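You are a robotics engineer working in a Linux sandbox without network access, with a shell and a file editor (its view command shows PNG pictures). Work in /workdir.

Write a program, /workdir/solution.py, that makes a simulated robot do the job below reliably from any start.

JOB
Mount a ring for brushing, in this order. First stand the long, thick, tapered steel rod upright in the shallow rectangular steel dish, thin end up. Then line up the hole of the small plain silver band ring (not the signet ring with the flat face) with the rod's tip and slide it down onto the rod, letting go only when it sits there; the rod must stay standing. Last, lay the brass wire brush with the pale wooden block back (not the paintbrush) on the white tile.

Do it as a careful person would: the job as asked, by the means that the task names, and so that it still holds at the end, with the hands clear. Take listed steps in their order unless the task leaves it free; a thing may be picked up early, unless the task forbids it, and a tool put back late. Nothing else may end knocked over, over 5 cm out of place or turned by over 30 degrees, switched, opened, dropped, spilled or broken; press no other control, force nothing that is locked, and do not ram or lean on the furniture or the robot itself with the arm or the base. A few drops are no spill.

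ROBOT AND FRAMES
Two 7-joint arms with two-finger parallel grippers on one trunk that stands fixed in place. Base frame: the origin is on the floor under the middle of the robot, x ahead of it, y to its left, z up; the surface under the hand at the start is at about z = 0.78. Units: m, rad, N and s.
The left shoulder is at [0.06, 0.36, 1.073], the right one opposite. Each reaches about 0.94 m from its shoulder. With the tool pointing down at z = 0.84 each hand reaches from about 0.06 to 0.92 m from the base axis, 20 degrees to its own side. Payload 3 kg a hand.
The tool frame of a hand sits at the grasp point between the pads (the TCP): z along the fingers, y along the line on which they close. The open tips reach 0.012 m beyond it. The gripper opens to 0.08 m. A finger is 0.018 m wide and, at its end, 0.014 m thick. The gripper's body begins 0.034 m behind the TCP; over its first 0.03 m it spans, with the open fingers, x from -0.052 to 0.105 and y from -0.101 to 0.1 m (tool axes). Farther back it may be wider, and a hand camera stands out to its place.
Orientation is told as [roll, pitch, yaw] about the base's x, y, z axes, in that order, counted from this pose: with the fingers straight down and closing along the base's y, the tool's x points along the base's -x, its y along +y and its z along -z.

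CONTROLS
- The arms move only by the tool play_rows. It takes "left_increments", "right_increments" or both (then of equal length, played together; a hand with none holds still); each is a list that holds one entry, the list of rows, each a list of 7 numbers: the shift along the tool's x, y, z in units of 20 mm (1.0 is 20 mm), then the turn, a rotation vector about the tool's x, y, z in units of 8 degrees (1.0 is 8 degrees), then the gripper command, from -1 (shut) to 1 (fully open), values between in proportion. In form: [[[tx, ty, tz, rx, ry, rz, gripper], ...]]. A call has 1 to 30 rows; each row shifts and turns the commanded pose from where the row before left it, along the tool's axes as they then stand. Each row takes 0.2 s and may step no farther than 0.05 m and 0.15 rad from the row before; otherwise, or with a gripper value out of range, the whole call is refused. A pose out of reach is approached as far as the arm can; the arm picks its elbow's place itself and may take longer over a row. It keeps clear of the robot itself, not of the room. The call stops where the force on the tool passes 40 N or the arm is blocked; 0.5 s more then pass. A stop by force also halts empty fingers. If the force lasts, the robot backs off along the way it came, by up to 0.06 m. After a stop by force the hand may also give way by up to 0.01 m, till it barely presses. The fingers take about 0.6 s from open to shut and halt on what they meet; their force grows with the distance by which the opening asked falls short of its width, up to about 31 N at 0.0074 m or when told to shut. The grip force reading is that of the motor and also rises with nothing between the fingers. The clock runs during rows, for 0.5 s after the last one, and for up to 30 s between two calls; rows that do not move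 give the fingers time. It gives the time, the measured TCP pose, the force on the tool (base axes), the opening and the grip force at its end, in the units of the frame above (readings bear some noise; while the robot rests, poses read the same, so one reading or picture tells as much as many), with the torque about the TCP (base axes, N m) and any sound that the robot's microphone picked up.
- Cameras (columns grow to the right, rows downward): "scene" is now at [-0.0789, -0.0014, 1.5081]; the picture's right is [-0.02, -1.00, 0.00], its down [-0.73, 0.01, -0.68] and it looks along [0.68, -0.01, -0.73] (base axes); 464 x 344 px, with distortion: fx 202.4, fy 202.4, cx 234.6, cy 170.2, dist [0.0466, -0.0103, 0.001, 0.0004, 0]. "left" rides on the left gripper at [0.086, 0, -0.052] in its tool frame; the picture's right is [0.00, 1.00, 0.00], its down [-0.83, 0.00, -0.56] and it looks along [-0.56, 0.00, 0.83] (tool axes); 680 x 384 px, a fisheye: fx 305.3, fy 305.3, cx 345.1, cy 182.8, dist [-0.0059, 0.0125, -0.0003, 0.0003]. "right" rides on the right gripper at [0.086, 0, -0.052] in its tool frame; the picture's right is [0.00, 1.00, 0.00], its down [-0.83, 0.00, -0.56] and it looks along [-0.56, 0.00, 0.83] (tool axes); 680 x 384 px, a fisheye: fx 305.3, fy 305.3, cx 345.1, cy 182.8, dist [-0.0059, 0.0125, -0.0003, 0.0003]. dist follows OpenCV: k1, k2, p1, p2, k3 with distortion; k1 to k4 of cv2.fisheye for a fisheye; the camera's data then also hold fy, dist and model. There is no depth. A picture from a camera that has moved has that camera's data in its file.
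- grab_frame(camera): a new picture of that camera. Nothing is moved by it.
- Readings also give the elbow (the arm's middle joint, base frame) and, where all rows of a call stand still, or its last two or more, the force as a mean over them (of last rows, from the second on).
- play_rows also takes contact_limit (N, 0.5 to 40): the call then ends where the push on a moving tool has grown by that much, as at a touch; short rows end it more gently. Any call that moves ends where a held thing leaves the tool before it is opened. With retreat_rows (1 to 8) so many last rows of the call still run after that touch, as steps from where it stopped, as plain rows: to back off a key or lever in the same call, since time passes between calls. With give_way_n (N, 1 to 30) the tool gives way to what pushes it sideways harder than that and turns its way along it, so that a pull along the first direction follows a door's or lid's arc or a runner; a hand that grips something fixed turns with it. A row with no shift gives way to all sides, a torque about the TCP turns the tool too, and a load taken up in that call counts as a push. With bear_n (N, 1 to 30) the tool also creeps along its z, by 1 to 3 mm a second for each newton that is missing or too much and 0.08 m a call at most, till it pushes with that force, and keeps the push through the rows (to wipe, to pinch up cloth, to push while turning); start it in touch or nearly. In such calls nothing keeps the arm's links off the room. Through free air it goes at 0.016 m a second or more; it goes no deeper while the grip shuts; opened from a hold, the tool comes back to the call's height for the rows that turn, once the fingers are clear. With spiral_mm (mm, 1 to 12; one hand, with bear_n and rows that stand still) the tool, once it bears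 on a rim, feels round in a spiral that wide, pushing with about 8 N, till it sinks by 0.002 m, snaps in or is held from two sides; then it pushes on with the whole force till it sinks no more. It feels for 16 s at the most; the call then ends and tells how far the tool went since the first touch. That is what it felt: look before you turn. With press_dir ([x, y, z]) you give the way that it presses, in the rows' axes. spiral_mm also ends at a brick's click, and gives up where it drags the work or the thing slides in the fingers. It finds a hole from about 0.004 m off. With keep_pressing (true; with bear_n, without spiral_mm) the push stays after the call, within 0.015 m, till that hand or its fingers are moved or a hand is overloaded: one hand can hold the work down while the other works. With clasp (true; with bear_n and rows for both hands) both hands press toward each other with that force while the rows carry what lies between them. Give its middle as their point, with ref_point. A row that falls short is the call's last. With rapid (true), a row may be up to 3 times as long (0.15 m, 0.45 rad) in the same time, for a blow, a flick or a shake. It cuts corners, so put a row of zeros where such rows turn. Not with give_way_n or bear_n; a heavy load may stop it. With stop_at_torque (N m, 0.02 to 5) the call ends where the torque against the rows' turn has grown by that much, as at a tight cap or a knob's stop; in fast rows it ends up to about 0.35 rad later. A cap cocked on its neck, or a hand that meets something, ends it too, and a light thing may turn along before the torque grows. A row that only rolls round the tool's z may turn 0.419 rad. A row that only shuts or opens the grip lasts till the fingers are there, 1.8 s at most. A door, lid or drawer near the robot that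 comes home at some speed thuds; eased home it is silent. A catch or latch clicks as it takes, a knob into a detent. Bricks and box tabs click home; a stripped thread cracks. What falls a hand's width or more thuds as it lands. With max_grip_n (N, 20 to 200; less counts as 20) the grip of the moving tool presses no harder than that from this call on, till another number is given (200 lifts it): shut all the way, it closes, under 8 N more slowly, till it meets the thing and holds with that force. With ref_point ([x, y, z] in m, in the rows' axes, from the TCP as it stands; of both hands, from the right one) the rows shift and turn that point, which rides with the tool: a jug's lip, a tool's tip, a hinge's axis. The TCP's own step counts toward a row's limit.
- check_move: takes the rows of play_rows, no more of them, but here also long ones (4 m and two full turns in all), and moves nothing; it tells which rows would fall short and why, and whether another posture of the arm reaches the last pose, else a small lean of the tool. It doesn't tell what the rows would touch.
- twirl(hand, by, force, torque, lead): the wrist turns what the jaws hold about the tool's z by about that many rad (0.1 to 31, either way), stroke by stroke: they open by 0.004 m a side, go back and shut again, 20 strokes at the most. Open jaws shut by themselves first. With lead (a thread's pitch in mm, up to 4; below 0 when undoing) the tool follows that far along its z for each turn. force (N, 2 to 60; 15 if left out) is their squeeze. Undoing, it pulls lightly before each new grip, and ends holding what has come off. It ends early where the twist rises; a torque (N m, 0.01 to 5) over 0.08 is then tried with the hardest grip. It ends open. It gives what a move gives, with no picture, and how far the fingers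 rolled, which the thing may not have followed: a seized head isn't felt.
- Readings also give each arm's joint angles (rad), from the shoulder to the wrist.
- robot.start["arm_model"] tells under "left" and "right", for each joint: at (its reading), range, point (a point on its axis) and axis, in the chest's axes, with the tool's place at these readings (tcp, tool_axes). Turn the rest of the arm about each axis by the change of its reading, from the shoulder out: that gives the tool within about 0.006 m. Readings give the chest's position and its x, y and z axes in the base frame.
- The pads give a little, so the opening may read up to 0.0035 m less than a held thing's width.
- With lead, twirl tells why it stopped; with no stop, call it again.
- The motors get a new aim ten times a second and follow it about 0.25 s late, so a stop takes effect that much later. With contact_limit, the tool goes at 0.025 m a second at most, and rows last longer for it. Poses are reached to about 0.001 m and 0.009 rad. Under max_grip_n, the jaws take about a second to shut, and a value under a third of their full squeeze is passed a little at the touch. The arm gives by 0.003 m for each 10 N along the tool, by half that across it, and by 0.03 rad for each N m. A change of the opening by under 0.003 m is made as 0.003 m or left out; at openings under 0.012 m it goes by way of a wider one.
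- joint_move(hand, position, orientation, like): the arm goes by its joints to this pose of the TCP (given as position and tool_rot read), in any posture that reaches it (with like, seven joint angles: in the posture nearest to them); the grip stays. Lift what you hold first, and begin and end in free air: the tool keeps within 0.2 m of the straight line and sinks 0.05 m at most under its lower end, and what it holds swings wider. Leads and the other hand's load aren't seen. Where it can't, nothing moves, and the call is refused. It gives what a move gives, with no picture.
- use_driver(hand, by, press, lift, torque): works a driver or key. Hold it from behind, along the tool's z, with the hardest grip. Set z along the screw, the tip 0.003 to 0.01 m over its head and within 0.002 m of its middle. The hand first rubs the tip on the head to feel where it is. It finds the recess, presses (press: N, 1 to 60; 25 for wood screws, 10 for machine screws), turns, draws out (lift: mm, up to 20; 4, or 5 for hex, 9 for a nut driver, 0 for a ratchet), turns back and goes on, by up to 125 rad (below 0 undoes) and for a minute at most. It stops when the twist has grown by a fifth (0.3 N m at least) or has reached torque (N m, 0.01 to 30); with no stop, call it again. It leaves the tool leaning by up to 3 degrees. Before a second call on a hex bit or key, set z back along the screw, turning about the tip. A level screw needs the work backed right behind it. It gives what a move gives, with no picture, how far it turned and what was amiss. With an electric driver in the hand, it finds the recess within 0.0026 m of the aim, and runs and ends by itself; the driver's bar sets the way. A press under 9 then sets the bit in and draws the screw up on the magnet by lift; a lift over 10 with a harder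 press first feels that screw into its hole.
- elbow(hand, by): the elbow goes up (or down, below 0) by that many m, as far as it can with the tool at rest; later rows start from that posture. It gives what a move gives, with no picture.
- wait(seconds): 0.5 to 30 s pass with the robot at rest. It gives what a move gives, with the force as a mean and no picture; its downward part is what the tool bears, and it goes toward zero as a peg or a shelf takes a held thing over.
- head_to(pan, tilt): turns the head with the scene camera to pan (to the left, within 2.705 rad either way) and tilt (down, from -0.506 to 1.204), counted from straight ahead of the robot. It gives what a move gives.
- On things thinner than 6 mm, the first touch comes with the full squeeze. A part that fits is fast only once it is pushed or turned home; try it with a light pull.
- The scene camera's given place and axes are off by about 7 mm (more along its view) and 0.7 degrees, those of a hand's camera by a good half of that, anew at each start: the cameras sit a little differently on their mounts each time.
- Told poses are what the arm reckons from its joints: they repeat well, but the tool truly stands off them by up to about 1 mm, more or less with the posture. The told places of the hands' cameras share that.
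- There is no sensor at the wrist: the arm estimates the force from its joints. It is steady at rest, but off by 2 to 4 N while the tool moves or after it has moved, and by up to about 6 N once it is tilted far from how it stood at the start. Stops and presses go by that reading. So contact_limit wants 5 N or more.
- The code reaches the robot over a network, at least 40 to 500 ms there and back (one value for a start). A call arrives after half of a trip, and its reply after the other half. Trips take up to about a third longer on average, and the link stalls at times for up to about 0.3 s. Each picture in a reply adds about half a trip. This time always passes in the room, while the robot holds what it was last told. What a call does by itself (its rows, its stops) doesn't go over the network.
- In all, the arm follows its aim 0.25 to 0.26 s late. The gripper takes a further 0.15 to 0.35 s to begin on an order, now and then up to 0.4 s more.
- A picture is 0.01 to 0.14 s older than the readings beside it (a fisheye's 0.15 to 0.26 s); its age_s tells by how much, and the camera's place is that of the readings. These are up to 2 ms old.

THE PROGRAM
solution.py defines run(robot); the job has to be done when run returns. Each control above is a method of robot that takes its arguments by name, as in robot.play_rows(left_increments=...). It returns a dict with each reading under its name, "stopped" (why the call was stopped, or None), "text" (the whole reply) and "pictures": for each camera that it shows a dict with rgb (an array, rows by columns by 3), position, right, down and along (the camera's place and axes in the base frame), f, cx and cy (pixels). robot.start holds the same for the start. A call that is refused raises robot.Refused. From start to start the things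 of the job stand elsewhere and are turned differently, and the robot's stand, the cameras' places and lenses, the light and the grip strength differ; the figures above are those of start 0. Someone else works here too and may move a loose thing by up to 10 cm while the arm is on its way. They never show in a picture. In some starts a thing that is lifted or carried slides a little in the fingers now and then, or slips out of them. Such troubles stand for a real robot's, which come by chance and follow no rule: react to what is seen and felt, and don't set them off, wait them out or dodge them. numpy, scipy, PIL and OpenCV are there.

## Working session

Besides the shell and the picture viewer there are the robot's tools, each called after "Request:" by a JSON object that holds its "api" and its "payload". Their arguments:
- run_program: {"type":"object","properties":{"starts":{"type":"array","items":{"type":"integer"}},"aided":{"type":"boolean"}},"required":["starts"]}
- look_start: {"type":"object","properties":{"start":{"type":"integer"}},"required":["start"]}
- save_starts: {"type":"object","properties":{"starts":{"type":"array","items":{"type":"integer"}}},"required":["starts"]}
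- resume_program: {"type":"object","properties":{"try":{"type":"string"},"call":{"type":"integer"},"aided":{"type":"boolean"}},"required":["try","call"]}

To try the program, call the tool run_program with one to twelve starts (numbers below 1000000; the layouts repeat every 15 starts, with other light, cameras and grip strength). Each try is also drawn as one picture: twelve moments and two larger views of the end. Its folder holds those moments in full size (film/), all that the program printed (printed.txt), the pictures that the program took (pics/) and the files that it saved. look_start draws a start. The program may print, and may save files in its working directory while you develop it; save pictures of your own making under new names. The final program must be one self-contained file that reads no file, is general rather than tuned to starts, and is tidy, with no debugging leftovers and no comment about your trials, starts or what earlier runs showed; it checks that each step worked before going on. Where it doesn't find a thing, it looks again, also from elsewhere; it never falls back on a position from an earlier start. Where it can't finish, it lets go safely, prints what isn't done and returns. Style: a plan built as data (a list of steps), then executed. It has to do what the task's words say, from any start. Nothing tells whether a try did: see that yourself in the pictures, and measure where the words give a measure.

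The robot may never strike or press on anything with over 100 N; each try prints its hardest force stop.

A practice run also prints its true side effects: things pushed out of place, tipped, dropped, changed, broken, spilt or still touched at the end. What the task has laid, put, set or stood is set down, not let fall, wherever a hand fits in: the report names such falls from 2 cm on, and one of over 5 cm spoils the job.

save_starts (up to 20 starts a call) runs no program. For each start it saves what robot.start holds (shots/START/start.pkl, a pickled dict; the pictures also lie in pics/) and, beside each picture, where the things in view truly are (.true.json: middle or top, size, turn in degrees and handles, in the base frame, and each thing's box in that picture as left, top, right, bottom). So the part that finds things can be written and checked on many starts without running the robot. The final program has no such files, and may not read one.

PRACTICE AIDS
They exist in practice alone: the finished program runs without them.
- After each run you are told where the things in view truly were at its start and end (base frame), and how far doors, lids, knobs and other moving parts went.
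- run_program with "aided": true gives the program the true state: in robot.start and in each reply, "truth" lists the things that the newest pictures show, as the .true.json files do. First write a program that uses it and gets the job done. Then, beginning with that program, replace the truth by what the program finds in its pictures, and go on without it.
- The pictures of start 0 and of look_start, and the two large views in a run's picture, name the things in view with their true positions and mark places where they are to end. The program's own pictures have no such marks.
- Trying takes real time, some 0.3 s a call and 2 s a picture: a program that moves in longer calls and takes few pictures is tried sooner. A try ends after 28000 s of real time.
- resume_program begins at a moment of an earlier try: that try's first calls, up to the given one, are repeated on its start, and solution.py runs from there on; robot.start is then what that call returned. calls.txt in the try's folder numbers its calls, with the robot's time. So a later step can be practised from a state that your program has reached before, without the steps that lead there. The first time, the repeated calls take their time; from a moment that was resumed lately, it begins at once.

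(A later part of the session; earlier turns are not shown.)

```bash
cd /workdir && cat src/a_head.py src/f_arm.py src/g_hand.py
```

```text
"""Mount a ring for brushing: stand the rod in the dish, slide the band ring onto it, lay the brush on the tile."""
from contextlib import suppress
from dataclasses import dataclass

import cv2
import numpy as np
from scipy import fft, ndimage
from scipy.optimize import least_squares
from scipy.spatial.transform import Rotation

TABLE = 0.78
WORK_AREA = (0.18, 0.90, -0.62, 0.60)
TALLEST = 0.17
SIDES = {"right": -1, "left": 1}
UP = np.array([0.0, 0.0, 1.0])
TOOL_DOWN = np.diag([-1.0, 1.0, -1.0])
CAMERA_IN_TOOL = np.array([0.086, 0.0, -0.052])

ROD_LENGTH, ROD_BALANCE, ROD_TAPER, ROD_GRIP_WIDTH = 0.220, 0.105, 0.0375, 0.0197
ROD_PROFILE = ([0.0, 0.0599, 0.0601, ROD_LENGTH], [0.009, 0.009, 0.0115, 0.0055])
DISH_SIZE, DISH_RIM, DISH_FLOOR = (0.110, 0.080), 0.018, 0.004
RING_BORE, RING_RIM, RING_OUTSIDE, RING_HEIGHT, RING_SEAT = 0.0067, 0.00745, 0.008, 0.012, 0.025
BRUSH_LENGTH, BRUSH_SECTION = 0.080, (0.022, 0.036)
TILE_HEIGHT = 0.006


class Setback(Exception):
    """A step did not work out; it may be tried again."""


# ---------------------------------------------------------------- geometry

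def unit(v):
    return v / np.linalg.norm(v, axis=-1, keepdims=True)


def heading(angle):
    return np.stack([np.cos(angle), np.sin(angle), np.zeros_like(angle)], -1)


def bearing(v):
    return np.arctan2(v[1], v[0])


def turn(vector):
    return Rotation.from_rotvec(vector).as_matrix()


def frame(z, x):
    """Axes with the given z, and with x as near to the given one as can be."""
    z = unit(z)
    x = unit(x - z * (x @ z))
    return np.column_stack([x, np.cross(z, x), z])


def leaning(azimuth, tilt):
    """Tool axes for fingers that lean from straight down toward the azimuth, which is the camera's side."""
    return frame(np.sin(tilt) * heading(azimuth) - np.cos(tilt) * UP, np.cos(tilt) * heading(azimuth) + np.sin(tilt) * UP)


def search(score, start, spread, rounds=12, count=240):
    """The best of a population of guesses that is bred from its best members; score() rates many guesses at once."""
    random = np.random.default_rng(0)
    pool = start + np.array(spread) * random.uniform(-1, 1, (3 * count, len(start)))
    for _ in range(rounds):
        values = score(pool)
        best = pool[np.argsort(-values)[:count // 10]]
        a, b, c = best[random.integers(len(best), size=(3, count))]
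        pool = np.vstack([best, a + (b - c) * random.uniform(0, 0.9, a.shape)])
    return best[0], values.max()


def box_points(x, y, z, spacing):
    """Points over the surface of a box given by its three ranges."""
    ticks = [np.linspace(a, b, max(2, int(np.ceil(abs(b - a) / spacing)) + 1)) for a, b in (x, y, z)]
    grid = np.stack(np.meshgrid(*ticks, indexing="ij"), -1)
    shell = np.ones(grid.shape[:3], bool)
    shell[1:-1, 1:-1, 1:-1] = False
    return grid[shell]


def finger_boxes(opening):
    """The fingers and their carriers as boxes in the tool frame."""
    half = opening / 2
    return [((-0.009, 0.009), (side * (half + a), side * (half + b)), z) for side in (-1, 1)
            for a, b, z in ((0.0, 0.014, (-0.006, 0.012)), (0.003, 0.021, (-0.02, -0.006)), (0.0, 0.027, (-0.034, -0.02)))]


# ---------------------------------------------------------------- reach and clearance

class Terrain:
    """The heights of what stands on the table. Beyond its sides, where nothing is seen, they count as tall."""
    grid = Grid(WORK_AREA, 0.002)

    def __init__(self, heights):
        self.heights, self.widened = heights, {}

    def height(self, points, margin=0.0):
        """The greatest height within the margin of each point."""
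        if margin not in self.widened:
            disc = cv2.getStructuringElement(cv2.MORPH_ELLIPSE, (2 * round(margin / self.grid.cell) + 1,) * 2)
            self.widened[margin] = np.pad(np.pad(cv2.dilate(self.heights, disc), ((1, 1), (0, 0))), ((0, 0), (1, 1)), constant_values=TALLEST)
        index = [np.clip(np.rint(i).astype(int) + 1, 0, n + 1) for i, n in zip(self.grid.index(points), self.grid.shape)]
        return self.widened[margin][tuple(index)]

    def room(self, points, margin):
        """How far the lowest of each set of points is above the things around it."""
        return (points[..., 2] - TABLE - self.height(points, margin)).min(-1)

    def painted(self, start, end, radius, height):
        """A copy in which a round-ended stroke has this height."""
        heights = self.heights.copy()
        ends = [np.int32(np.rint(self.grid.index(point)))[::-1].tolist() for point in (start, end)]
        cv2.line(heights, *ends, height, round(2 * radius / self.grid.cell))
        return Terrain(heights)


def finger_points(opening):
    return np.vstack([box_points(*box, 0.005) for box in finger_boxes(opening)])


BODY_POINTS = np.vstack([box_points(*box, 0.012) for box in (
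    ((-0.024, 0.024), (-0.101, 0.101), (-0.09, -0.034)), ((-0.052, -0.024), (-0.02, 0.02), (-0.085, -0.047)),
    ((0.024, 0.1), (-0.02, 0.02), (-0.075, -0.05)), ((0.1, 0.115), (-0.02, 0.02), (-0.085, -0.066)), ((-0.04, 0.04), (-0.04, 0.04), (-0.16, -0.09)))])


def placed(points, position, axes):
    """Tool-frame points in the base frame, for one pose or many."""
    return position[..., None, :] + points @ np.swapaxes(axes, -1, -2)


class Arm:
    """The kinematics of one arm, for many postures at once."""
    SEEDS = np.array([[0.3 - swivel, 0.3, swivel, 2.0, q5, 0.9, q7] for swivel in (0.0, -0.7, 0.7) for q5 in (-1.3, 0.0, 1.3) for q7 in (-2.8, -0.8, 1.2)
                      if swivel == 0 or q5 == 0])

    def __init__(self, start, side):
        model, chest, origin = start["arm_model"][side], np.array(start["chest axes"]).T, np.array(start["chest position"])
        self.rest = np.array(model["at"])
        self.low, self.high = np.array(model["range"]).T
        self.pivots = np.array(model["point"]) @ chest.T + origin
        self.axes = unit(np.array(model["axis"]) @ chest.T)
        self.tcp = chest @ model["tcp"] + origin
        self.tool = Rotation.from_matrix(chest @ np.array(model["tool_axes"]).T).as_matrix()
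        self.columns = np.array([np.array(start["arm_model"][s]["point"][0]) @ chest.T + origin for s in SIDES] + [origin - (0.1, 0, 0)])

    def forward(self, joints):
        """The tool's position and axes, and each joint's pivot and axis."""
        rotation, shift = np.tile(np.eye(3), (len(joints), 1, 1)), np.zeros((len(joints), 3))
        pivots, axes = np.zeros((2, len(joints), 7, 3))
        for i, (pivot, axis) in enumerate(zip(self.pivots, self.axes)):
            pivots[:, i], axes[:, i] = rotation @ pivot + shift, rotation @ axis
            rotation = rotation @ turn((joints[:, i:i + 1] - self.rest[i]) * axis)
            shift = pivots[:, i] - rotation @ pivot
        return rotation @ self.tcp + shift, rotation @ self.tool, pivots, axes

    def solve(self, position, axes, seeds, rounds=40):
        """Postures near the seeds that reach the poses (the positions alone, without axes), and which of them do."""
        joints, low, high = np.array(seeds, float), self.low + 0.08, self.high - 0.08
        for _ in range(rounds):
            at, tool, pivots, spins = self.forward(joints)
            error, slopes = position - at, np.cross(spins, at[:, None] - pivots)
            if axes is not None:
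                error = np.hstack([error, 0.3 * Rotation.from_matrix(axes @ np.swapaxes(tool, 1, 2)).as_rotvec()])
                slopes = np.concatenate([slopes, 0.3 * spins], 2)
            for _ in range(2):
                square = np.swapaxes(slopes, 1, 2) @ slopes + 4e-4 * np.eye(error.shape[1])
                change = (slopes @ np.linalg.solve(square, error[..., None]))[..., 0]
                slopes = slopes * ~((joints <= low) & (change < 0) | (joints >= high) & (change > 0))[..., None]
            joints = np.clip(joints + change / np.maximum(1, np.abs(change).max(1, keepdims=True) / 0.35), low, high)
        return joints, np.linalg.norm(error, axis=1) < 0.001

    def room(self, joints, terrain):
        """How far the forearm and wrist keep above the things on the table, and from the robot's own columns."""
        _, tool, pivots, _ = self.forward(joints)
        spine = [pivots[:, 3] + share * (pivots[:, 4] - pivots[:, 3]) for share in np.linspace(0, 1, 7)]
        spine = np.stack(spine + [pivots[:, 6] + offset * tool[..., 2] for offset in (0.0, -0.05, -0.1, -0.15)], 1)
        apart = np.linalg.norm((spine[:, 6:, None] - self.columns)[..., :2], axis=-1).min((1, 2))
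        return np.minimum(terrain.room(spine, 0.08) - 0.06, apart - 0.16)

    def ease(self, joints):
        """How comfortable postures are: away from limits, from the stretched arm and the aligned wrist, with the elbow up."""
        slack = np.minimum(joints - self.low, self.high - joints).min(1)
        elbow = self.forward(joints)[2][:, 3, 2] - self.pivots[0, 2]
        return 2 * (np.minimum(slack, 0.45) + np.minimum(joints[:, 3] - 0.45, 0.6) / 2 + np.minimum(np.abs(joints[:, 5]), 0.4) + np.minimum(elbow, 0.25)) - 2.8


def crowding(terrain, position, axes, opening):
    """How cramped the hand is at these poses, from 0 to 1, and whether it would surely run into something."""
    fingers, body = placed(finger_points(opening), position, axes), placed(BODY_POINTS, position, axes)
    depths = [np.clip(np.maximum(-terrain.room(fingers, margin), 0.002 + margin - terrain.room(body, 0.002 + 2 * margin)) / 0.007, 0, 1)
              for margin in (0.0, 0.002, 0.004, 0.008)]
    return np.tensordot([0.5, 0.25, 0.15, 0.1], depths, 1), depths[0] == 1


@dataclass
class Route:
    """Poses that a hand passes on straight lines, from a posture that it travels to."""
    poses: list
    merit: float = 0.0
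    detail: object = None
    hand: object = None
    posture: np.ndarray = None


def best_route(hand, routes, terrain, opening):
    """The route, with its posture, that is clearest and easiest for the hand; None if it can follow none."""
    positions, axes = (np.array([[pose[k] for pose in route.poses] for route in routes]) for k in (0, 1))
    cramped, blocked = (values.max(1) for values in crowding(terrain, positions, axes, opening))
    seeds = np.vstack([hand.arm.SEEDS, hand.joints])
    which = np.repeat(np.flatnonzero(~blocked), len(seeds))
    if not len(which):
        return None
    joints = np.tile(seeds, (len(which) // len(seeds), 1))
    merit = np.array([route.merit for route in routes])[which] - 8 * cramped[which]
    ease = np.full(len(which), np.inf)
    for k in range(positions.shape[1]):
        moved, reached = hand.arm.solve(positions[which, k], axes[which, k], joints, 15 if k else 40)
        if k == 0:
            first = joints = moved
        room = hand.arm.room(moved, terrain)
        keep = reached & (room > 0) & (np.abs(moved - joints).max(1) < 0.8)
        ease = np.minimum(ease, hand.arm.ease(moved) + 20 * np.minimum(room - 0.04, 0))
        which, first, joints, merit, ease = (values[keep] for values in (which, first, moved, merit, ease))
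        if not len(which):
            return None
    merit = merit + ease - 0.03 * np.abs(first - hand.joints).sum(1) - sum(np.abs(first - posture).max(1) < 0.3 for posture in hand.mishaps)
    best = merit.argmax()
    return Route(routes[which[best]].poses, merit[best], routes[which[best]].detail, hand, first[best])


# ---------------------------------------------------------------- moving a hand

class Hand:
    """One arm with its gripper and camera. Rows count from the pose last asked for, which is kept as the aim."""

    def __init__(self, robot, side):
        self.robot, self.side, self.arm = robot, side, Arm(robot.start, side)
        self.mount, self.opening, self.mishaps = np.zeros(6), 0.08, []
        self.load, self.least_width = None, 0.0
        self.note(robot.start)
        self.aim = self.pose

    def note(self, reply):
        self.pose = np.array(reply[f"{self.side}_position"]), Rotation.from_euler("xyz", reply[f"{self.side}_tool_rot"]).as_matrix() @ TOOL_DOWN
        self.joints, self.width = np.array(reply[f"{self.side}_joint angles"]), reply[f"{self.side}_gripper_width"]

    def settle_up(self, reply, may_touch=False):
        """Takes in the reply to a move; tells whether a touch ended it, and raises if anything else went wrong."""
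        self.note(reply)
        astray = np.linalg.norm(self.pose[0] - self.aim[0]) > 0.005 or Rotation.from_matrix(self.pose[1].T @ self.aim[1]).magnitude() > 0.05
        if reply["stopped"] or astray:
            self.aim = self.pose
        if self.load is not None and (self.width < self.least_width or "left the tool" in (reply["stopped"] or "")):
            self.load = None
            raise Setback("the thing slipped out of the fingers")
        if reply["stopped"] and may_touch:
            return True
        if reply["stopped"] or astray:
            raise Setback(reply["stopped"] or "the hand fell short of its aim")
        return False

    def play(self, rows, **options):
        rows = [[*map(float, row), self.opening / 0.04 - 1] for row in rows]
        return self.robot.play_rows(**{f"{self.side}_increments": [rows]}, **options)

    def move(self, position, axes=None, step=0.025, touch=None):
        """Goes on a straight line; with touch (N), it stops at a contact and tells so."""
        start, start_axes = self.aim
        spin = np.zeros(3) if axes is None else Rotation.from_matrix(start_axes.T @ axes).as_rotvec()
        count = int(max(1, np.ceil(np.linalg.norm(position - start) / step), np.ceil(np.linalg.norm(spin) / 0.08)))
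        rows = [np.append((position - start) @ start_axes @ turn(spin * i / count) / 0.02, spin / np.radians(8)) / count for i in range(count)]
        for first in range(0, count, 30):
            share = min(1, (first + 30) / count)
            self.aim = start + share * (position - start), start_axes @ turn(spin * share)
            if self.settle_up(self.play(rows[first:first + 30], **({"contact_limit": touch} if touch else {})), bool(touch)):
                return True
        return False

    def shift(self, offset, **options):
        return self.move(self.aim[0] + offset, **options)

    def grip(self, opening):
        self.opening = opening
        if opening > 0:
            self.load = None
        self.settle_up(self.play([np.zeros(6)] * 2))

    def look(self):
        self.settle_up(self.robot.wait(seconds=0.5))
        return View(self.robot.grab_frame(camera=self.side)["pictures"][self.side], self.mount, self.pose, self.width)

    def path_to(self, posture, terrain):
        """The lowest clear way to a posture: the place to rise to, and the postures to pass from there."""
        ends = np.array([self.joints, posture])
        places, axes = self.arm.forward(ends)[:2]
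        points = np.vstack([BODY_POINTS, finger_points(self.opening)[::3]] + ([] if self.load is None else [self.load]))
        for level in places[:, 2].min() + np.arange(0, 0.45, 0.015):
            floor = (-np.inf, -np.inf, level)
            moved, reached = self.arm.solve(np.maximum(places, floor), axes, ends)
            ends[reached], places[reached] = moved[reached], np.maximum(places, floor)[reached]
            count = int(np.abs(ends[1] - ends[0]).max() / 0.7) + 2
            stops, passed = self.arm.solve(np.linspace(*places, count), None, np.linspace(*ends, count))
            fine = np.vstack([np.linspace(a, b, 12) for a, b in zip(stops, stops[1:])])
            at, tool = self.arm.forward(fine)[:2]
            if passed.all() and terrain.room(placed(points, at, tool), 0.025).min() > 0.018 and self.arm.room(fine, terrain).min() > 0:
                return places[0], stops[1:]
        raise Setback("there is no clear way for the arm")

    def travel(self, route, terrain):
        """Goes up, across by the joints, and down to the route's first pose."""
        start, stops = self.path_to(route.posture, terrain)
        if start[2] > self.pose[0][2] + 0.008:
            self.shift((start[2] - self.pose[0][2]) * UP)
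        for joints, position, axes in zip(stops, *self.arm.forward(stops)[:2]):
            orientation = Rotation.from_matrix(axes @ TOOL_DOWN).as_euler("xyz")
            reply = self.robot.joint_move(hand=self.side, position=position.tolist(), orientation=orientation.tolist(), like=joints.tolist())
            self.aim = position, axes
            self.settle_up(reply)
        self.move(*route.poses[0])

    def home_in(self, position, axes):
        """Goes to a pose, and makes up for what the arm falls short by."""
        self.move(position, axes, step=0.015)
        for _ in range(3):
            self.settle_up(self.robot.wait(seconds=0.5))
            if np.linalg.norm((position - self.pose[0])[:2]) < 0.0003:
                break
            self.shift(position - self.pose[0])
```

```bash
cd /workdir && cat src/b_view.py src/c_height.py src/d_find.py
```

```text
# ---------------------------------------------------------------- pictures

class Grid:
    """Square cells over a part of the table; the first index runs along x."""

    def __init__(self, area, cell):
        self.cell = cell
        self.x = np.arange(area[0], area[1], cell)
        self.y = np.arange(area[2], area[3], cell)
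        self.shape = (len(self.x), len(self.y))

    def point(self, index, z):
        return np.stack(np.broadcast_arrays(self.x[0] + index[0] * self.cell, self.y[0] + index[1] * self.cell, z), -1)

    def index(self, points):
        return (points[..., 0] - self.x[0]) / self.cell, (points[..., 1] - self.y[0]) / self.cell


def around(point, reach):
    return point[0] - reach, point[0] + reach, point[1] - reach, point[1] + reach


class View:
    """A picture from a hand camera. The mount holds that camera's shift and turn from its told place."""

    def __init__(self, picture, mount, tool, opening):
        self.picture, self.mount, self.tool = picture, mount, tool
        self.colour = np.log(np.asarray(picture["rgb"], np.float32) + 12)
        self.smooth = blur(self.colour.mean(2), 0.6)
        self.place()
        rows, columns = np.indices(self.smooth.shape)
        clear = (np.hypot(columns - picture["cx"], rows - picture["cy"]) < picture["f"] * 1.05).astype(np.uint8)
        for box in finger_boxes(opening) + [((-0.024, 0.024), (y - 0.02, y + 0.02), (-0.05, -0.034)) for y in np.arange(-0.08, 0.09, 0.02)]:
            hull = cv2.convexHull(self.project(tool[0] + box_points(*box, 0.01) @ tool[1].T).astype(np.int32))
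            cv2.fillConvexPoly(clear, hull, 0)
        self.clear = cv2.erode(clear, np.ones((3, 3), np.uint8)).astype(np.float32)
        self.well_clear = cv2.erode(clear, np.ones((25, 25), np.uint8), borderValue=1).astype(np.float32)
        self.table_tints = np.median(tints(self.colour[40:240:4, 140:540:4]), axis=(0, 1))

    def place(self):
        told = np.array([self.picture[k] for k in ("right", "down", "along")], float).T
        self.position = self.picture["position"] + told @ self.mount[:3]
        self.axes = Rotation.from_matrix(told).as_matrix() @ turn(self.mount[3:])

    def project(self, points):
        local = (points - self.position) @ self.axes
        off_axis = np.hypot(local[..., 0], local[..., 1]) + 1e-12
        angle = np.arctan2(off_axis, local[..., 2])
        scale = angle * np.polyval([*self.picture["dist"][3::-1], 1], np.minimum(angle, 1.4) ** 2) / off_axis
        return local[..., :2] * scale[..., None] * (self.picture["f"], self.picture["fy"]) + (self.picture["cx"], self.picture["cy"])

    def rays(self, pixels):
        flat = (pixels - (self.picture["cx"], self.picture["cy"])) / (self.picture["f"], self.picture["fy"])
        radius = angle = np.linalg.norm(flat, axis=-1, keepdims=True) + 1e-12
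        for _ in range(5):
            angle = radius / np.polyval([*self.picture["dist"][3::-1], 1], angle ** 2)
        return np.concatenate([flat / radius * np.sin(angle), np.cos(angle)], -1) @ self.axes.T

    def on_level(self, pixels, z):
        rays = self.rays(pixels)
        return self.position + rays * (z - self.position[2]) / rays[..., 2:]

    def sample(self, points, *layers):
        """The layers' values where a two-dimensional array of points shows."""
        pixels = self.project(points).astype(np.float32)
        return [cv2.remap(layer, pixels, None, cv2.INTER_LINEAR) for layer in layers]

    def top_view(self, grid, z, slant=1.0):
        """The picture drawn onto the level z, and a weight that falls off with the slant of the sight."""
        points = grid.point(np.indices(np.array(grid.shape) // 8 + 2) * 8, z)
        steepness = np.linalg.norm(points[..., :2] - self.position[:2], axis=-1) / (self.position[2] - z)
        pixels, weight = (cv2.warpAffine(np.float32(layer), np.eye(2, 3) * 8, grid.shape[::-1])
                          for layer in (self.project(points), np.exp(-(steepness / slant) ** 2)))
        seen = cv2.erode(cv2.remap(self.well_clear, pixels, None, cv2.INTER_NEAREST), np.ones((5, 5), np.uint8))
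        return cv2.remap(self.colour, pixels, None, cv2.INTER_LINEAR), seen * weight


def blur(image, sigma):
    return cv2.GaussianBlur(image, (0, 0), sigma)


def calibrate(views):
    """Finds the cameras' mounts from patches of the table top that show in several views."""
    grid, half = Grid(WORK_AREA, 0.0015), 14
    mounts = list({id(v.mount): v.mount for v in views}.values())

    def set_mounts(values):
        for mount, value in zip(mounts, values.reshape(-1, 6)):
            mount[:] = value
        for view in views:
            view.place()

    for reach, stride, tolerance in ((12, 36, 0.0015), (3, 18, 0.0003)):
        maps = []
        for view in views:
            colour, weight = view.top_view(grid, TABLE)
            grey = colour.mean(2)
            maps.append((np.tanh((blur(grey, 0.8) - blur(grey, 4)) / 0.05), ndimage.minimum_filter(weight, 2 * (half + reach), mode="constant")))
        matches = []
        for i in range(half + reach, grid.shape[0] - half - reach, stride):
            for j in range(half + reach, grid.shape[1] - half - reach, stride):
                seen = sorted((k for k, m in enumerate(maps) if m[1][i, j] > 0.2), key=lambda k: -maps[k][1][i, j])[:6]
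                for a, b in [(a, b) for a in seen[:2] for b in seen if seen.index(b) > seen.index(a)]:
                    patch = maps[a][0][i - half:i + half + 1, j - half:j + half + 1]
                    r = half + reach
                    fit = cv2.matchTemplate(maps[b][0][i - r:i + r + 1, j - r:j + r + 1], patch, cv2.TM_CCOEFF_NORMED)
                    u, v = np.unravel_index(fit.argmax(), fit.shape)
                    if fit[u, v] < 0.55 or not (0 < u < 2 * reach and 0 < v < 2 * reach):
                        continue
                    c = fit[u - 1:u + 2, v - 1:v + 2].astype(float)
                    cross = (c[0, 2] + c[2, 0] - c[0, 0] - c[2, 2]) / 4
                    sharpness = np.array([[2 * c[1, 1] - c[0, 1] - c[2, 1], cross], [cross, 2 * c[1, 1] - c[1, 0] - c[1, 2]]])
                    if np.linalg.eigvalsh(sharpness)[0] < 0.01:
                        continue
                    shift = np.linalg.solve(sharpness, [(c[2, 1] - c[0, 1]) / 2, (c[1, 2] - c[1, 0]) / 2]) + (u - reach, v - reach)
                    matches.append(((a, b), (views[a].project(grid.point((i, j), TABLE)), views[b].project(grid.point(shift + (i, j), TABLE))),
                                    np.linalg.cholesky(sharpness / 0.2)))
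        if len(matches) < 30:
            return False
        which, pixels, weights = (np.array(column) for column in zip(*matches))

        def misfit(values):
            set_mounts(values)
            spots = np.zeros(which.shape + (3,))
            for k, view in enumerate(views):
                spots[which == k] = view.on_level(pixels[which == k], TABLE)
            gaps = np.einsum("ni,nij->nj", (spots[:, 0] - spots[:, 1])[:, :2], weights)
            size = np.linalg.norm(gaps, axis=1, keepdims=True) / tolerance + 1e-9
            prior = values.reshape(-1, 6) / ([0.005] * 3 + [0.01] * 3)
            return np.append(gaps / tolerance / np.sqrt(1 + size ** 2), prior)

        set_mounts(least_squares(misfit, np.concatenate(mounts), x_scale=0.003).x)
    return True


# ---------------------------------------------------------------- heights

def tints(colour):
    """Brightness, red against green and green against blue."""
    return cv2.transform(colour, np.array([[1 / 3, 1 / 3, 1 / 3], [1, -1, 0], [0, 1, -1]]))


def raised(layer, view, grid, height):
    """A layer drawn on the table, redrawn on a surface that much above the table."""
    gain = (view.position[2] - TABLE) / (view.position[2] - TABLE - height)
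    i, j = grid.index(view.position)
    if np.ndim(height) == 0:
        move = np.array([[gain, 0, j * (1 - gain)], [0, gain, i * (1 - gain)]])
        return cv2.warpAffine(layer, move, grid.shape[::-1], flags=cv2.INTER_LINEAR | cv2.WARP_INVERSE_MAP)
    rows, columns = np.indices(grid.shape)
    return cv2.remap(layer, np.float32(j + gain * (columns - j)), np.float32(i + gain * (rows - i)), cv2.INTER_LINEAR)


def smoothest_choice(cost, step=0.06, jump=0.9):
    """The best level for each cell, where neighbours prefer to agree (semi-global matching)."""
    total = np.zeros_like(cost)
    for axis in (1, 2):
        for way in (1, -1):
            running = 0
            for line, out in zip(np.moveaxis(cost, axis, 0)[::way], np.moveaxis(total, axis, 0)[::way]):
                running = line + running
                out += running
                running = running - running.min(0)
                running = np.minimum(np.minimum(running, jump), ndimage.minimum_filter1d(running, 3, axis=0) + step)
    return total.argmin(0)


def measure_heights(views, grid):
    """How high things stand on each cell. Low things lie at the level where the views' fine patterns agree;
    tall things stand where the views see through neither to that surface nor to the colour of the bare table."""
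    patterns, sights = [], []
    for view in views:
        colour, weight = view.top_view(grid, TABLE)
        detail = tints(blur(colour, 0.6) - blur(colour, 2.0)) * np.float32([1, 1.5, 1])
        detail /= np.sqrt(blur((detail ** 2).sum(2), 1.2) + 0.015 ** 2)[..., None]
        patterns.append(np.dstack([detail * weight[..., None], weight]))
        light, red, yellow = cv2.split(tints(blur(colour, 1.0)) - view.table_tints)
        sights.append(np.dstack([(np.hypot(red, yellow) < 0.07) & (light < 0.3) & (weight > 0.02), weight > 0.02]))

    levels = np.concatenate([np.arange(-0.06, -0.002, 0.005), np.arange(0, 0.05, 0.002)])
    cost = np.zeros((len(levels),) + grid.shape, np.float32)
    for k, level in enumerate(levels):
        total, squares = 0, 0
        for view, pattern in zip(views, patterns):
            moved = raised(pattern, view, grid, level)
            total, squares = total + moved, squares + moved ** 2
        pairs = total ** 2 - squares
        cost[k] = 0.04 * (level != 0) - blur(pairs[..., :3].sum(2) / (pairs[..., 3] + 0.3), 1.2)
    surface = levels[smoothest_choice(cost)]

    for view, pattern in zip(views, patterns):
        pattern[:] = raised(pattern, view, grid, surface)
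    total = sum(patterns)
    for own, sight in zip(patterns, sights):
        a, b = own[..., :3], (total - own)[..., :3]
        likeness = blur((a * b).sum(2), 3) / np.sqrt(blur((a * a).sum(2), 3) * blur((b * b).sum(2), 3) + 1e-9)
        sight[..., 0] |= (likeness > 0.45) & sight[..., 1] & (own[..., 3] > 0.1) & (total[..., 3] - own[..., 3] > 0.5)
    levels, solid = np.arange(0.055, TALLEST, 0.005), []
    for level in levels:
        through, seen = cv2.split(sum(raised(np.float32(sight), view, grid, level) for view, sight in zip(views, sights)))
        solid.append(ndimage.binary_opening((through < 0.3 * seen) & (seen > 1.9), np.ones((3, 3))))
    heights = np.float32(ndimage.minimum_filter(np.maximum(surface, 0), 5))
    lumps, _ = ndimage.label(solid)
    for label in np.flatnonzero(np.bincount(lumps.ravel())[1:] * grid.cell ** 2 * 0.005 > 2e-5) + 1:
        level, rows, columns = np.nonzero(lumps == label)
        if levels[level.min()] < 0.08:
            cv2.fillConvexPoly(heights, cv2.convexHull(np.int32(np.column_stack([columns, rows]))), levels[level.max()])
    return heights


# ---------------------------------------------------------------- finding things on the table

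def cues(views, grid, z):
    """Maps of what the views show at the level z: thin bright lines, bright and yellow patches, strong colour, blackness, edge directions."""
    mm = 0.001 / grid.cell
    total = np.zeros((8,) + grid.shape, np.float32)
    for view in views:
        colour, weight = view.top_view(grid, z, 0.8)
        if weight.max() < 0.02:
            continue
        grey, red, yellow = cv2.split(blur(tints(colour), 0.5 * mm))
        along_x, along_y = np.gradient(blur(grey, 0.5 * mm), 1 / mm)
        energy = along_x ** 2 + along_y ** 2 + 0.04 ** 2
        hue = cv2.magnitude(*(blur(tint, 2 * mm) - float(bare) for tint, bare in zip((red, yellow), view.table_tints[1:])))
        total += weight * np.array([
            np.tanh((grey - blur(grey, 2 * mm)) / 0.06), np.tanh((grey - blur(grey, 6 * mm)) / 0.12), np.tanh((yellow - blur(yellow, 6 * mm)) / 0.04),
            np.clip(hue / 0.15 - 0.5, 0, 1), np.clip((view.table_tints[0] - grey) / 0.3 - 1, 0, 1),
            (along_x ** 2 - along_y ** 2) / energy, 2 * along_x * along_y / energy, np.ones_like(grey)])
    maps = total[:7] / (total[7] + 0.002)
    return [*maps[:5], maps[5] + 1j * maps[6]]


LINE, BRIGHT, YELLOW, COLOUR, BLACK, EDGE, RAISED = range(7)


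def outline(length, width, corner, grow=0.0):
    """Points, as complex numbers, evenly along a rounded rectangle, and their outward normals."""
    normals = np.exp(1j * np.linspace(0, 2 * np.pi, 65)[:-1] + 0.05j)
    points = np.sign(normals.real) * (length / 2 - corner) + 1j * np.sign(normals.imag) * (width / 2 - corner) + (corner + grow) * normals
    points, normals = np.append(points, points[0]), np.append(normals, normals[0])
    way = np.append(0, np.cumsum(np.abs(np.diff(points))))
    stops = np.arange(0, way[-1], 0.001)
    return np.interp(stops, way, points), np.interp(stops, way, normals)


@dataclass
class Shape:
    """How a thing looks from above: the height of its outline, and groups of (cue, points, weights)."""
    height: float
    marks: list
    symmetry: float
    least_score: float
    section: tuple = None

    @property
    def reach(self):
        return max(np.abs(points).max() for _, points, _ in self.marks)

    def turned(self, yaw):
        for cue, points, weights in self.marks:
            yield cue, points * np.exp(1j * yaw), weights * np.exp(-2j * yaw * (cue == EDGE)) * np.full(len(points), 1 / len(points))


def rim_marks(length, width, corner):
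    return [(LINE, outline(length, width, corner, grow)[0], weight) for grow, weight in ((0, 0.7), (-0.003, -0.35), (0.003, -0.35))]


def patch_marks(cue, points, normals):
    return [(EDGE, points, 0.5 * np.conj(normals) ** 2), (cue, points - 0.003 * normals, 0.3), (cue, points + 0.003 * normals, -0.3)]


def rod_marks():
    """The rod lies along x, with its thin end ahead and its point of balance at the origin."""
    along = np.arange(0.001, ROD_LENGTH, 0.002)
    radius, axis = np.interp(along, *ROD_PROFILE), along - ROD_BALANCE + 0j

    def sides(grow):
        return np.append(axis + 1j * (radius + grow), axis - 1j * (radius + grow))

    beyond = np.append(axis[:8] - 0.022, axis[-8:] + 0.022)
    return [(EDGE, sides(-0.002), -0.6), (EDGE, sides(0.006), 0.5), (COLOUR, axis, -1.0), (RAISED, axis, 0.7), (RAISED, sides(0.012), -0.5),
            (RAISED, sides(0.025), -0.5), (RAISED, sides(0.04), -0.5), (RAISED, beyond, -0.15), (BLACK, sides(0.025), -1.2)]


def tipped_brush_marks():
    """The brush lies on its side, with its pale back toward +y and its brass bristles toward -y."""
    points, normals = outline(0.078, 0.011, 0.002)
    row, beyond = np.linspace(-0.03, 0.03, 20), np.outer((-1, 1), np.linspace(0.046, 0.058, 6)).ravel()
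    return patch_marks(BRIGHT, points + 0.0125j, normals) + [(BRIGHT, beyond + 0.0125j, -0.3), (COLOUR, np.append(row, row - 0.01j), 0.5),
                                                             (COLOUR, np.concatenate([row - 0.028j, row + 0.028j, beyond, beyond - 0.01j]), -0.5)]


ROD = Shape(0.0098, rod_marks(), np.pi, 0.44)
DISH = Shape(DISH_RIM, rim_marks(DISH_SIZE[0] - 0.002, DISH_SIZE[1] - 0.002, 0.013), np.pi, 0.55)
RING = Shape(RING_HEIGHT, rim_marks(2 * RING_RIM, 2 * RING_RIM, RING_RIM), 0.01, 0.72)
BRUSHES = [Shape(section[1] + lift, marks, symmetry, least_score, section) for lift in (0.0, 0.007) for section, marks, symmetry, least_score in (
    (BRUSH_SECTION, patch_marks(BRIGHT, *outline(0.078, 0.022, 0.003)), np.pi, 0.7), (BRUSH_SECTION[::-1], tipped_brush_marks(), 2 * np.pi, 0.92))]
BRUSHES_ON_TILE = [Shape(section[1] + TILE_HEIGHT, patch_marks(YELLOW, *outline(0.078, section[0], 0.003)), np.pi, 0.3, section)
                   for section in (BRUSH_SECTION, BRUSH_SECTION[::-1])]


@dataclass
class Found:
    place: np.ndarray
    yaw: float
    score: float
    shape: Shape = None


def candidates(shape, views, area, terrain=None, count=3):
    """The likeliest places and turns for a shape with its middle in the area, roughly."""
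    z, pad = TABLE + shape.height, shape.reach + 0.012
    grid = Grid(np.add(area, (-pad, pad, -pad, pad)), 0.001)
    shrink = 1 if shape.reach < 0.02 else 2
    maps = cues(views, grid, z)
    if terrain:
        maps.append(np.interp(terrain.height(grid.point(np.indices(grid.shape), z)), [0.005, 0.009, 0.026, 0.032], [0, 1, 1, 0]))
    maps = [ndimage.gaussian_filter(m, 0.6 * shrink)[::shrink, ::shrink] for m in maps]
    cell = grid.cell * shrink
    half = int(pad / cell)
    size = [cv2.getOptimalDFTSize(n) for n in maps[0].shape]
    spectra = {cue: np.conj(fft.fft2(np.conj(maps[cue]), size)) for cue, _, _ in shape.marks}
    best, best_yaw = -9, 0
    for yaw in np.arange(0, shape.symmetry, 0.005 / shape.reach):
        kernels = {cue: np.zeros(size, np.complex64) for cue in spectra}
        for cue, points, weights in shape.turned(yaw):
            np.add.at(kernels[cue], (np.rint(points.real / cell).astype(int), np.rint(points.imag / cell).astype(int)), weights)
        score = fft.fft2(sum(spectra[cue] * fft.fft2(kernels[cue]) for cue in spectra)).real / np.prod(size)
        score = score[half:maps[0].shape[0] - half, half:maps[0].shape[1] - half]
        best, best_yaw = np.maximum(best, score), np.where(score > best, yaw, best_yaw)
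    peaks = sorted(map(tuple, np.argwhere(best == ndimage.maximum_filter(best, int(max(0.015, shape.reach) / cell)))), key=lambda p: -best[p])
    return [Found(grid.point((np.array(peak) + half) * shrink, z), best_yaw[peak], best[peak]) for peak in peaks[:count]]


def refine(shape, views, guess):
    grid = Grid(around(guess.place, shape.reach + 0.015), 0.0005)
    maps = cues(views, grid, guess.place[2])

    def score(x):
        total = 0
        for cue, points, weights in shape.turned(x[:, 2:]):
            index = grid.index(np.stack([points.real + x[:, :1], points.imag + x[:, 1:2]], -1))
            total = total + (ndimage.map_coordinates(maps[cue], index, order=1) * weights).real.sum(1)
        return total

    best, value = search(score, np.append(guess.place[:2], guess.yaw), [0.003, 0.003, 0.005 / shape.reach], 8, 80)
    return Found(np.append(best[:2], guess.place[2]), best[2], value, shape)


def locate(shape, views, area, leniency=1.0):
    """The shape's place and turn in the area, or None if it does not show there."""
    found = max((refine(shape, views, guess) for guess in candidates(shape, views, area)), key=lambda f: f.score)
    return found if found.score > shape.least_score * leniency else None


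def locate_any(shapes, views, area):
    """The best match among the shapes that a thing may have."""
    return max(filter(None, (locate(shape, views, area) for shape in shapes)), key=lambda found: found.score / found.shape.least_score, default=None)


def find_tile(views, dish):
    """The tile is the large white patch that is not the dish. Its outline is kept for later looks."""
    grid = Grid(WORK_AREA, 0.001)
    total, weights = 0, 0
    for view in views:
        colour, weight = view.top_view(grid, TABLE + TILE_HEIGHT, 0.8)
        light, red, yellow = cv2.split(tints(colour) - view.table_tints)
        total, weights = total + weight * ((light > 0.3) & (np.abs(red) < 0.12) & (yellow < 0.08)), weights + weight
    white = np.uint8(total > 0.5 * weights + 0.05)
    if dish:
        cv2.circle(white, np.int32(grid.index(dish.place))[::-1].tolist(), 65, 0, -1)
    patches, _ = cv2.findContours(cv2.morphologyEx(white, cv2.MORPH_OPEN, np.ones((7, 7))), cv2.RETR_EXTERNAL, cv2.CHAIN_APPROX_NONE)
    hulls = [cv2.convexHull(p) for p in patches if 3000 < cv2.contourArea(p) < 15000 and cv2.contourArea(p) > 0.6 * cv2.contourArea(cv2.convexHull(p))]
    if not hulls:
        return None
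    hull = max(hulls, key=cv2.contourArea)
    moments = cv2.moments(hull)
    place = grid.point((moments["m01"] / moments["m00"], moments["m10"] / moments["m00"]), TABLE + TILE_HEIGHT)
    corners = grid.point(cv2.boxPoints(cv2.minAreaRect(hull))[:, ::-1].T, 0)
    yaw = bearing(max(corners[1] - corners[0], corners[2] - corners[1], key=np.linalg.norm))
    corners = (grid.point(cv2.approxPolyDP(hull, 2, True)[:, 0, ::-1].T, 0) - place)[:, :2] @ [1, 1j] * np.exp(-1j * yaw)
    points, normals = [], []
    for a, b in zip(corners, np.roll(corners, 1)):
        normal = 1j * (b - a) / abs(b - a)
        points += list(np.linspace(a, b, int(abs(b - a) / 0.002) + 1))
        normals += [normal * np.sign((a / normal).real)] * (len(points) - len(normals))
    return Found(place, yaw, 1.0, Shape(TILE_HEIGHT, patch_marks(BRIGHT, np.array(points), np.array(normals)), 2 * np.pi, 0.6))
```

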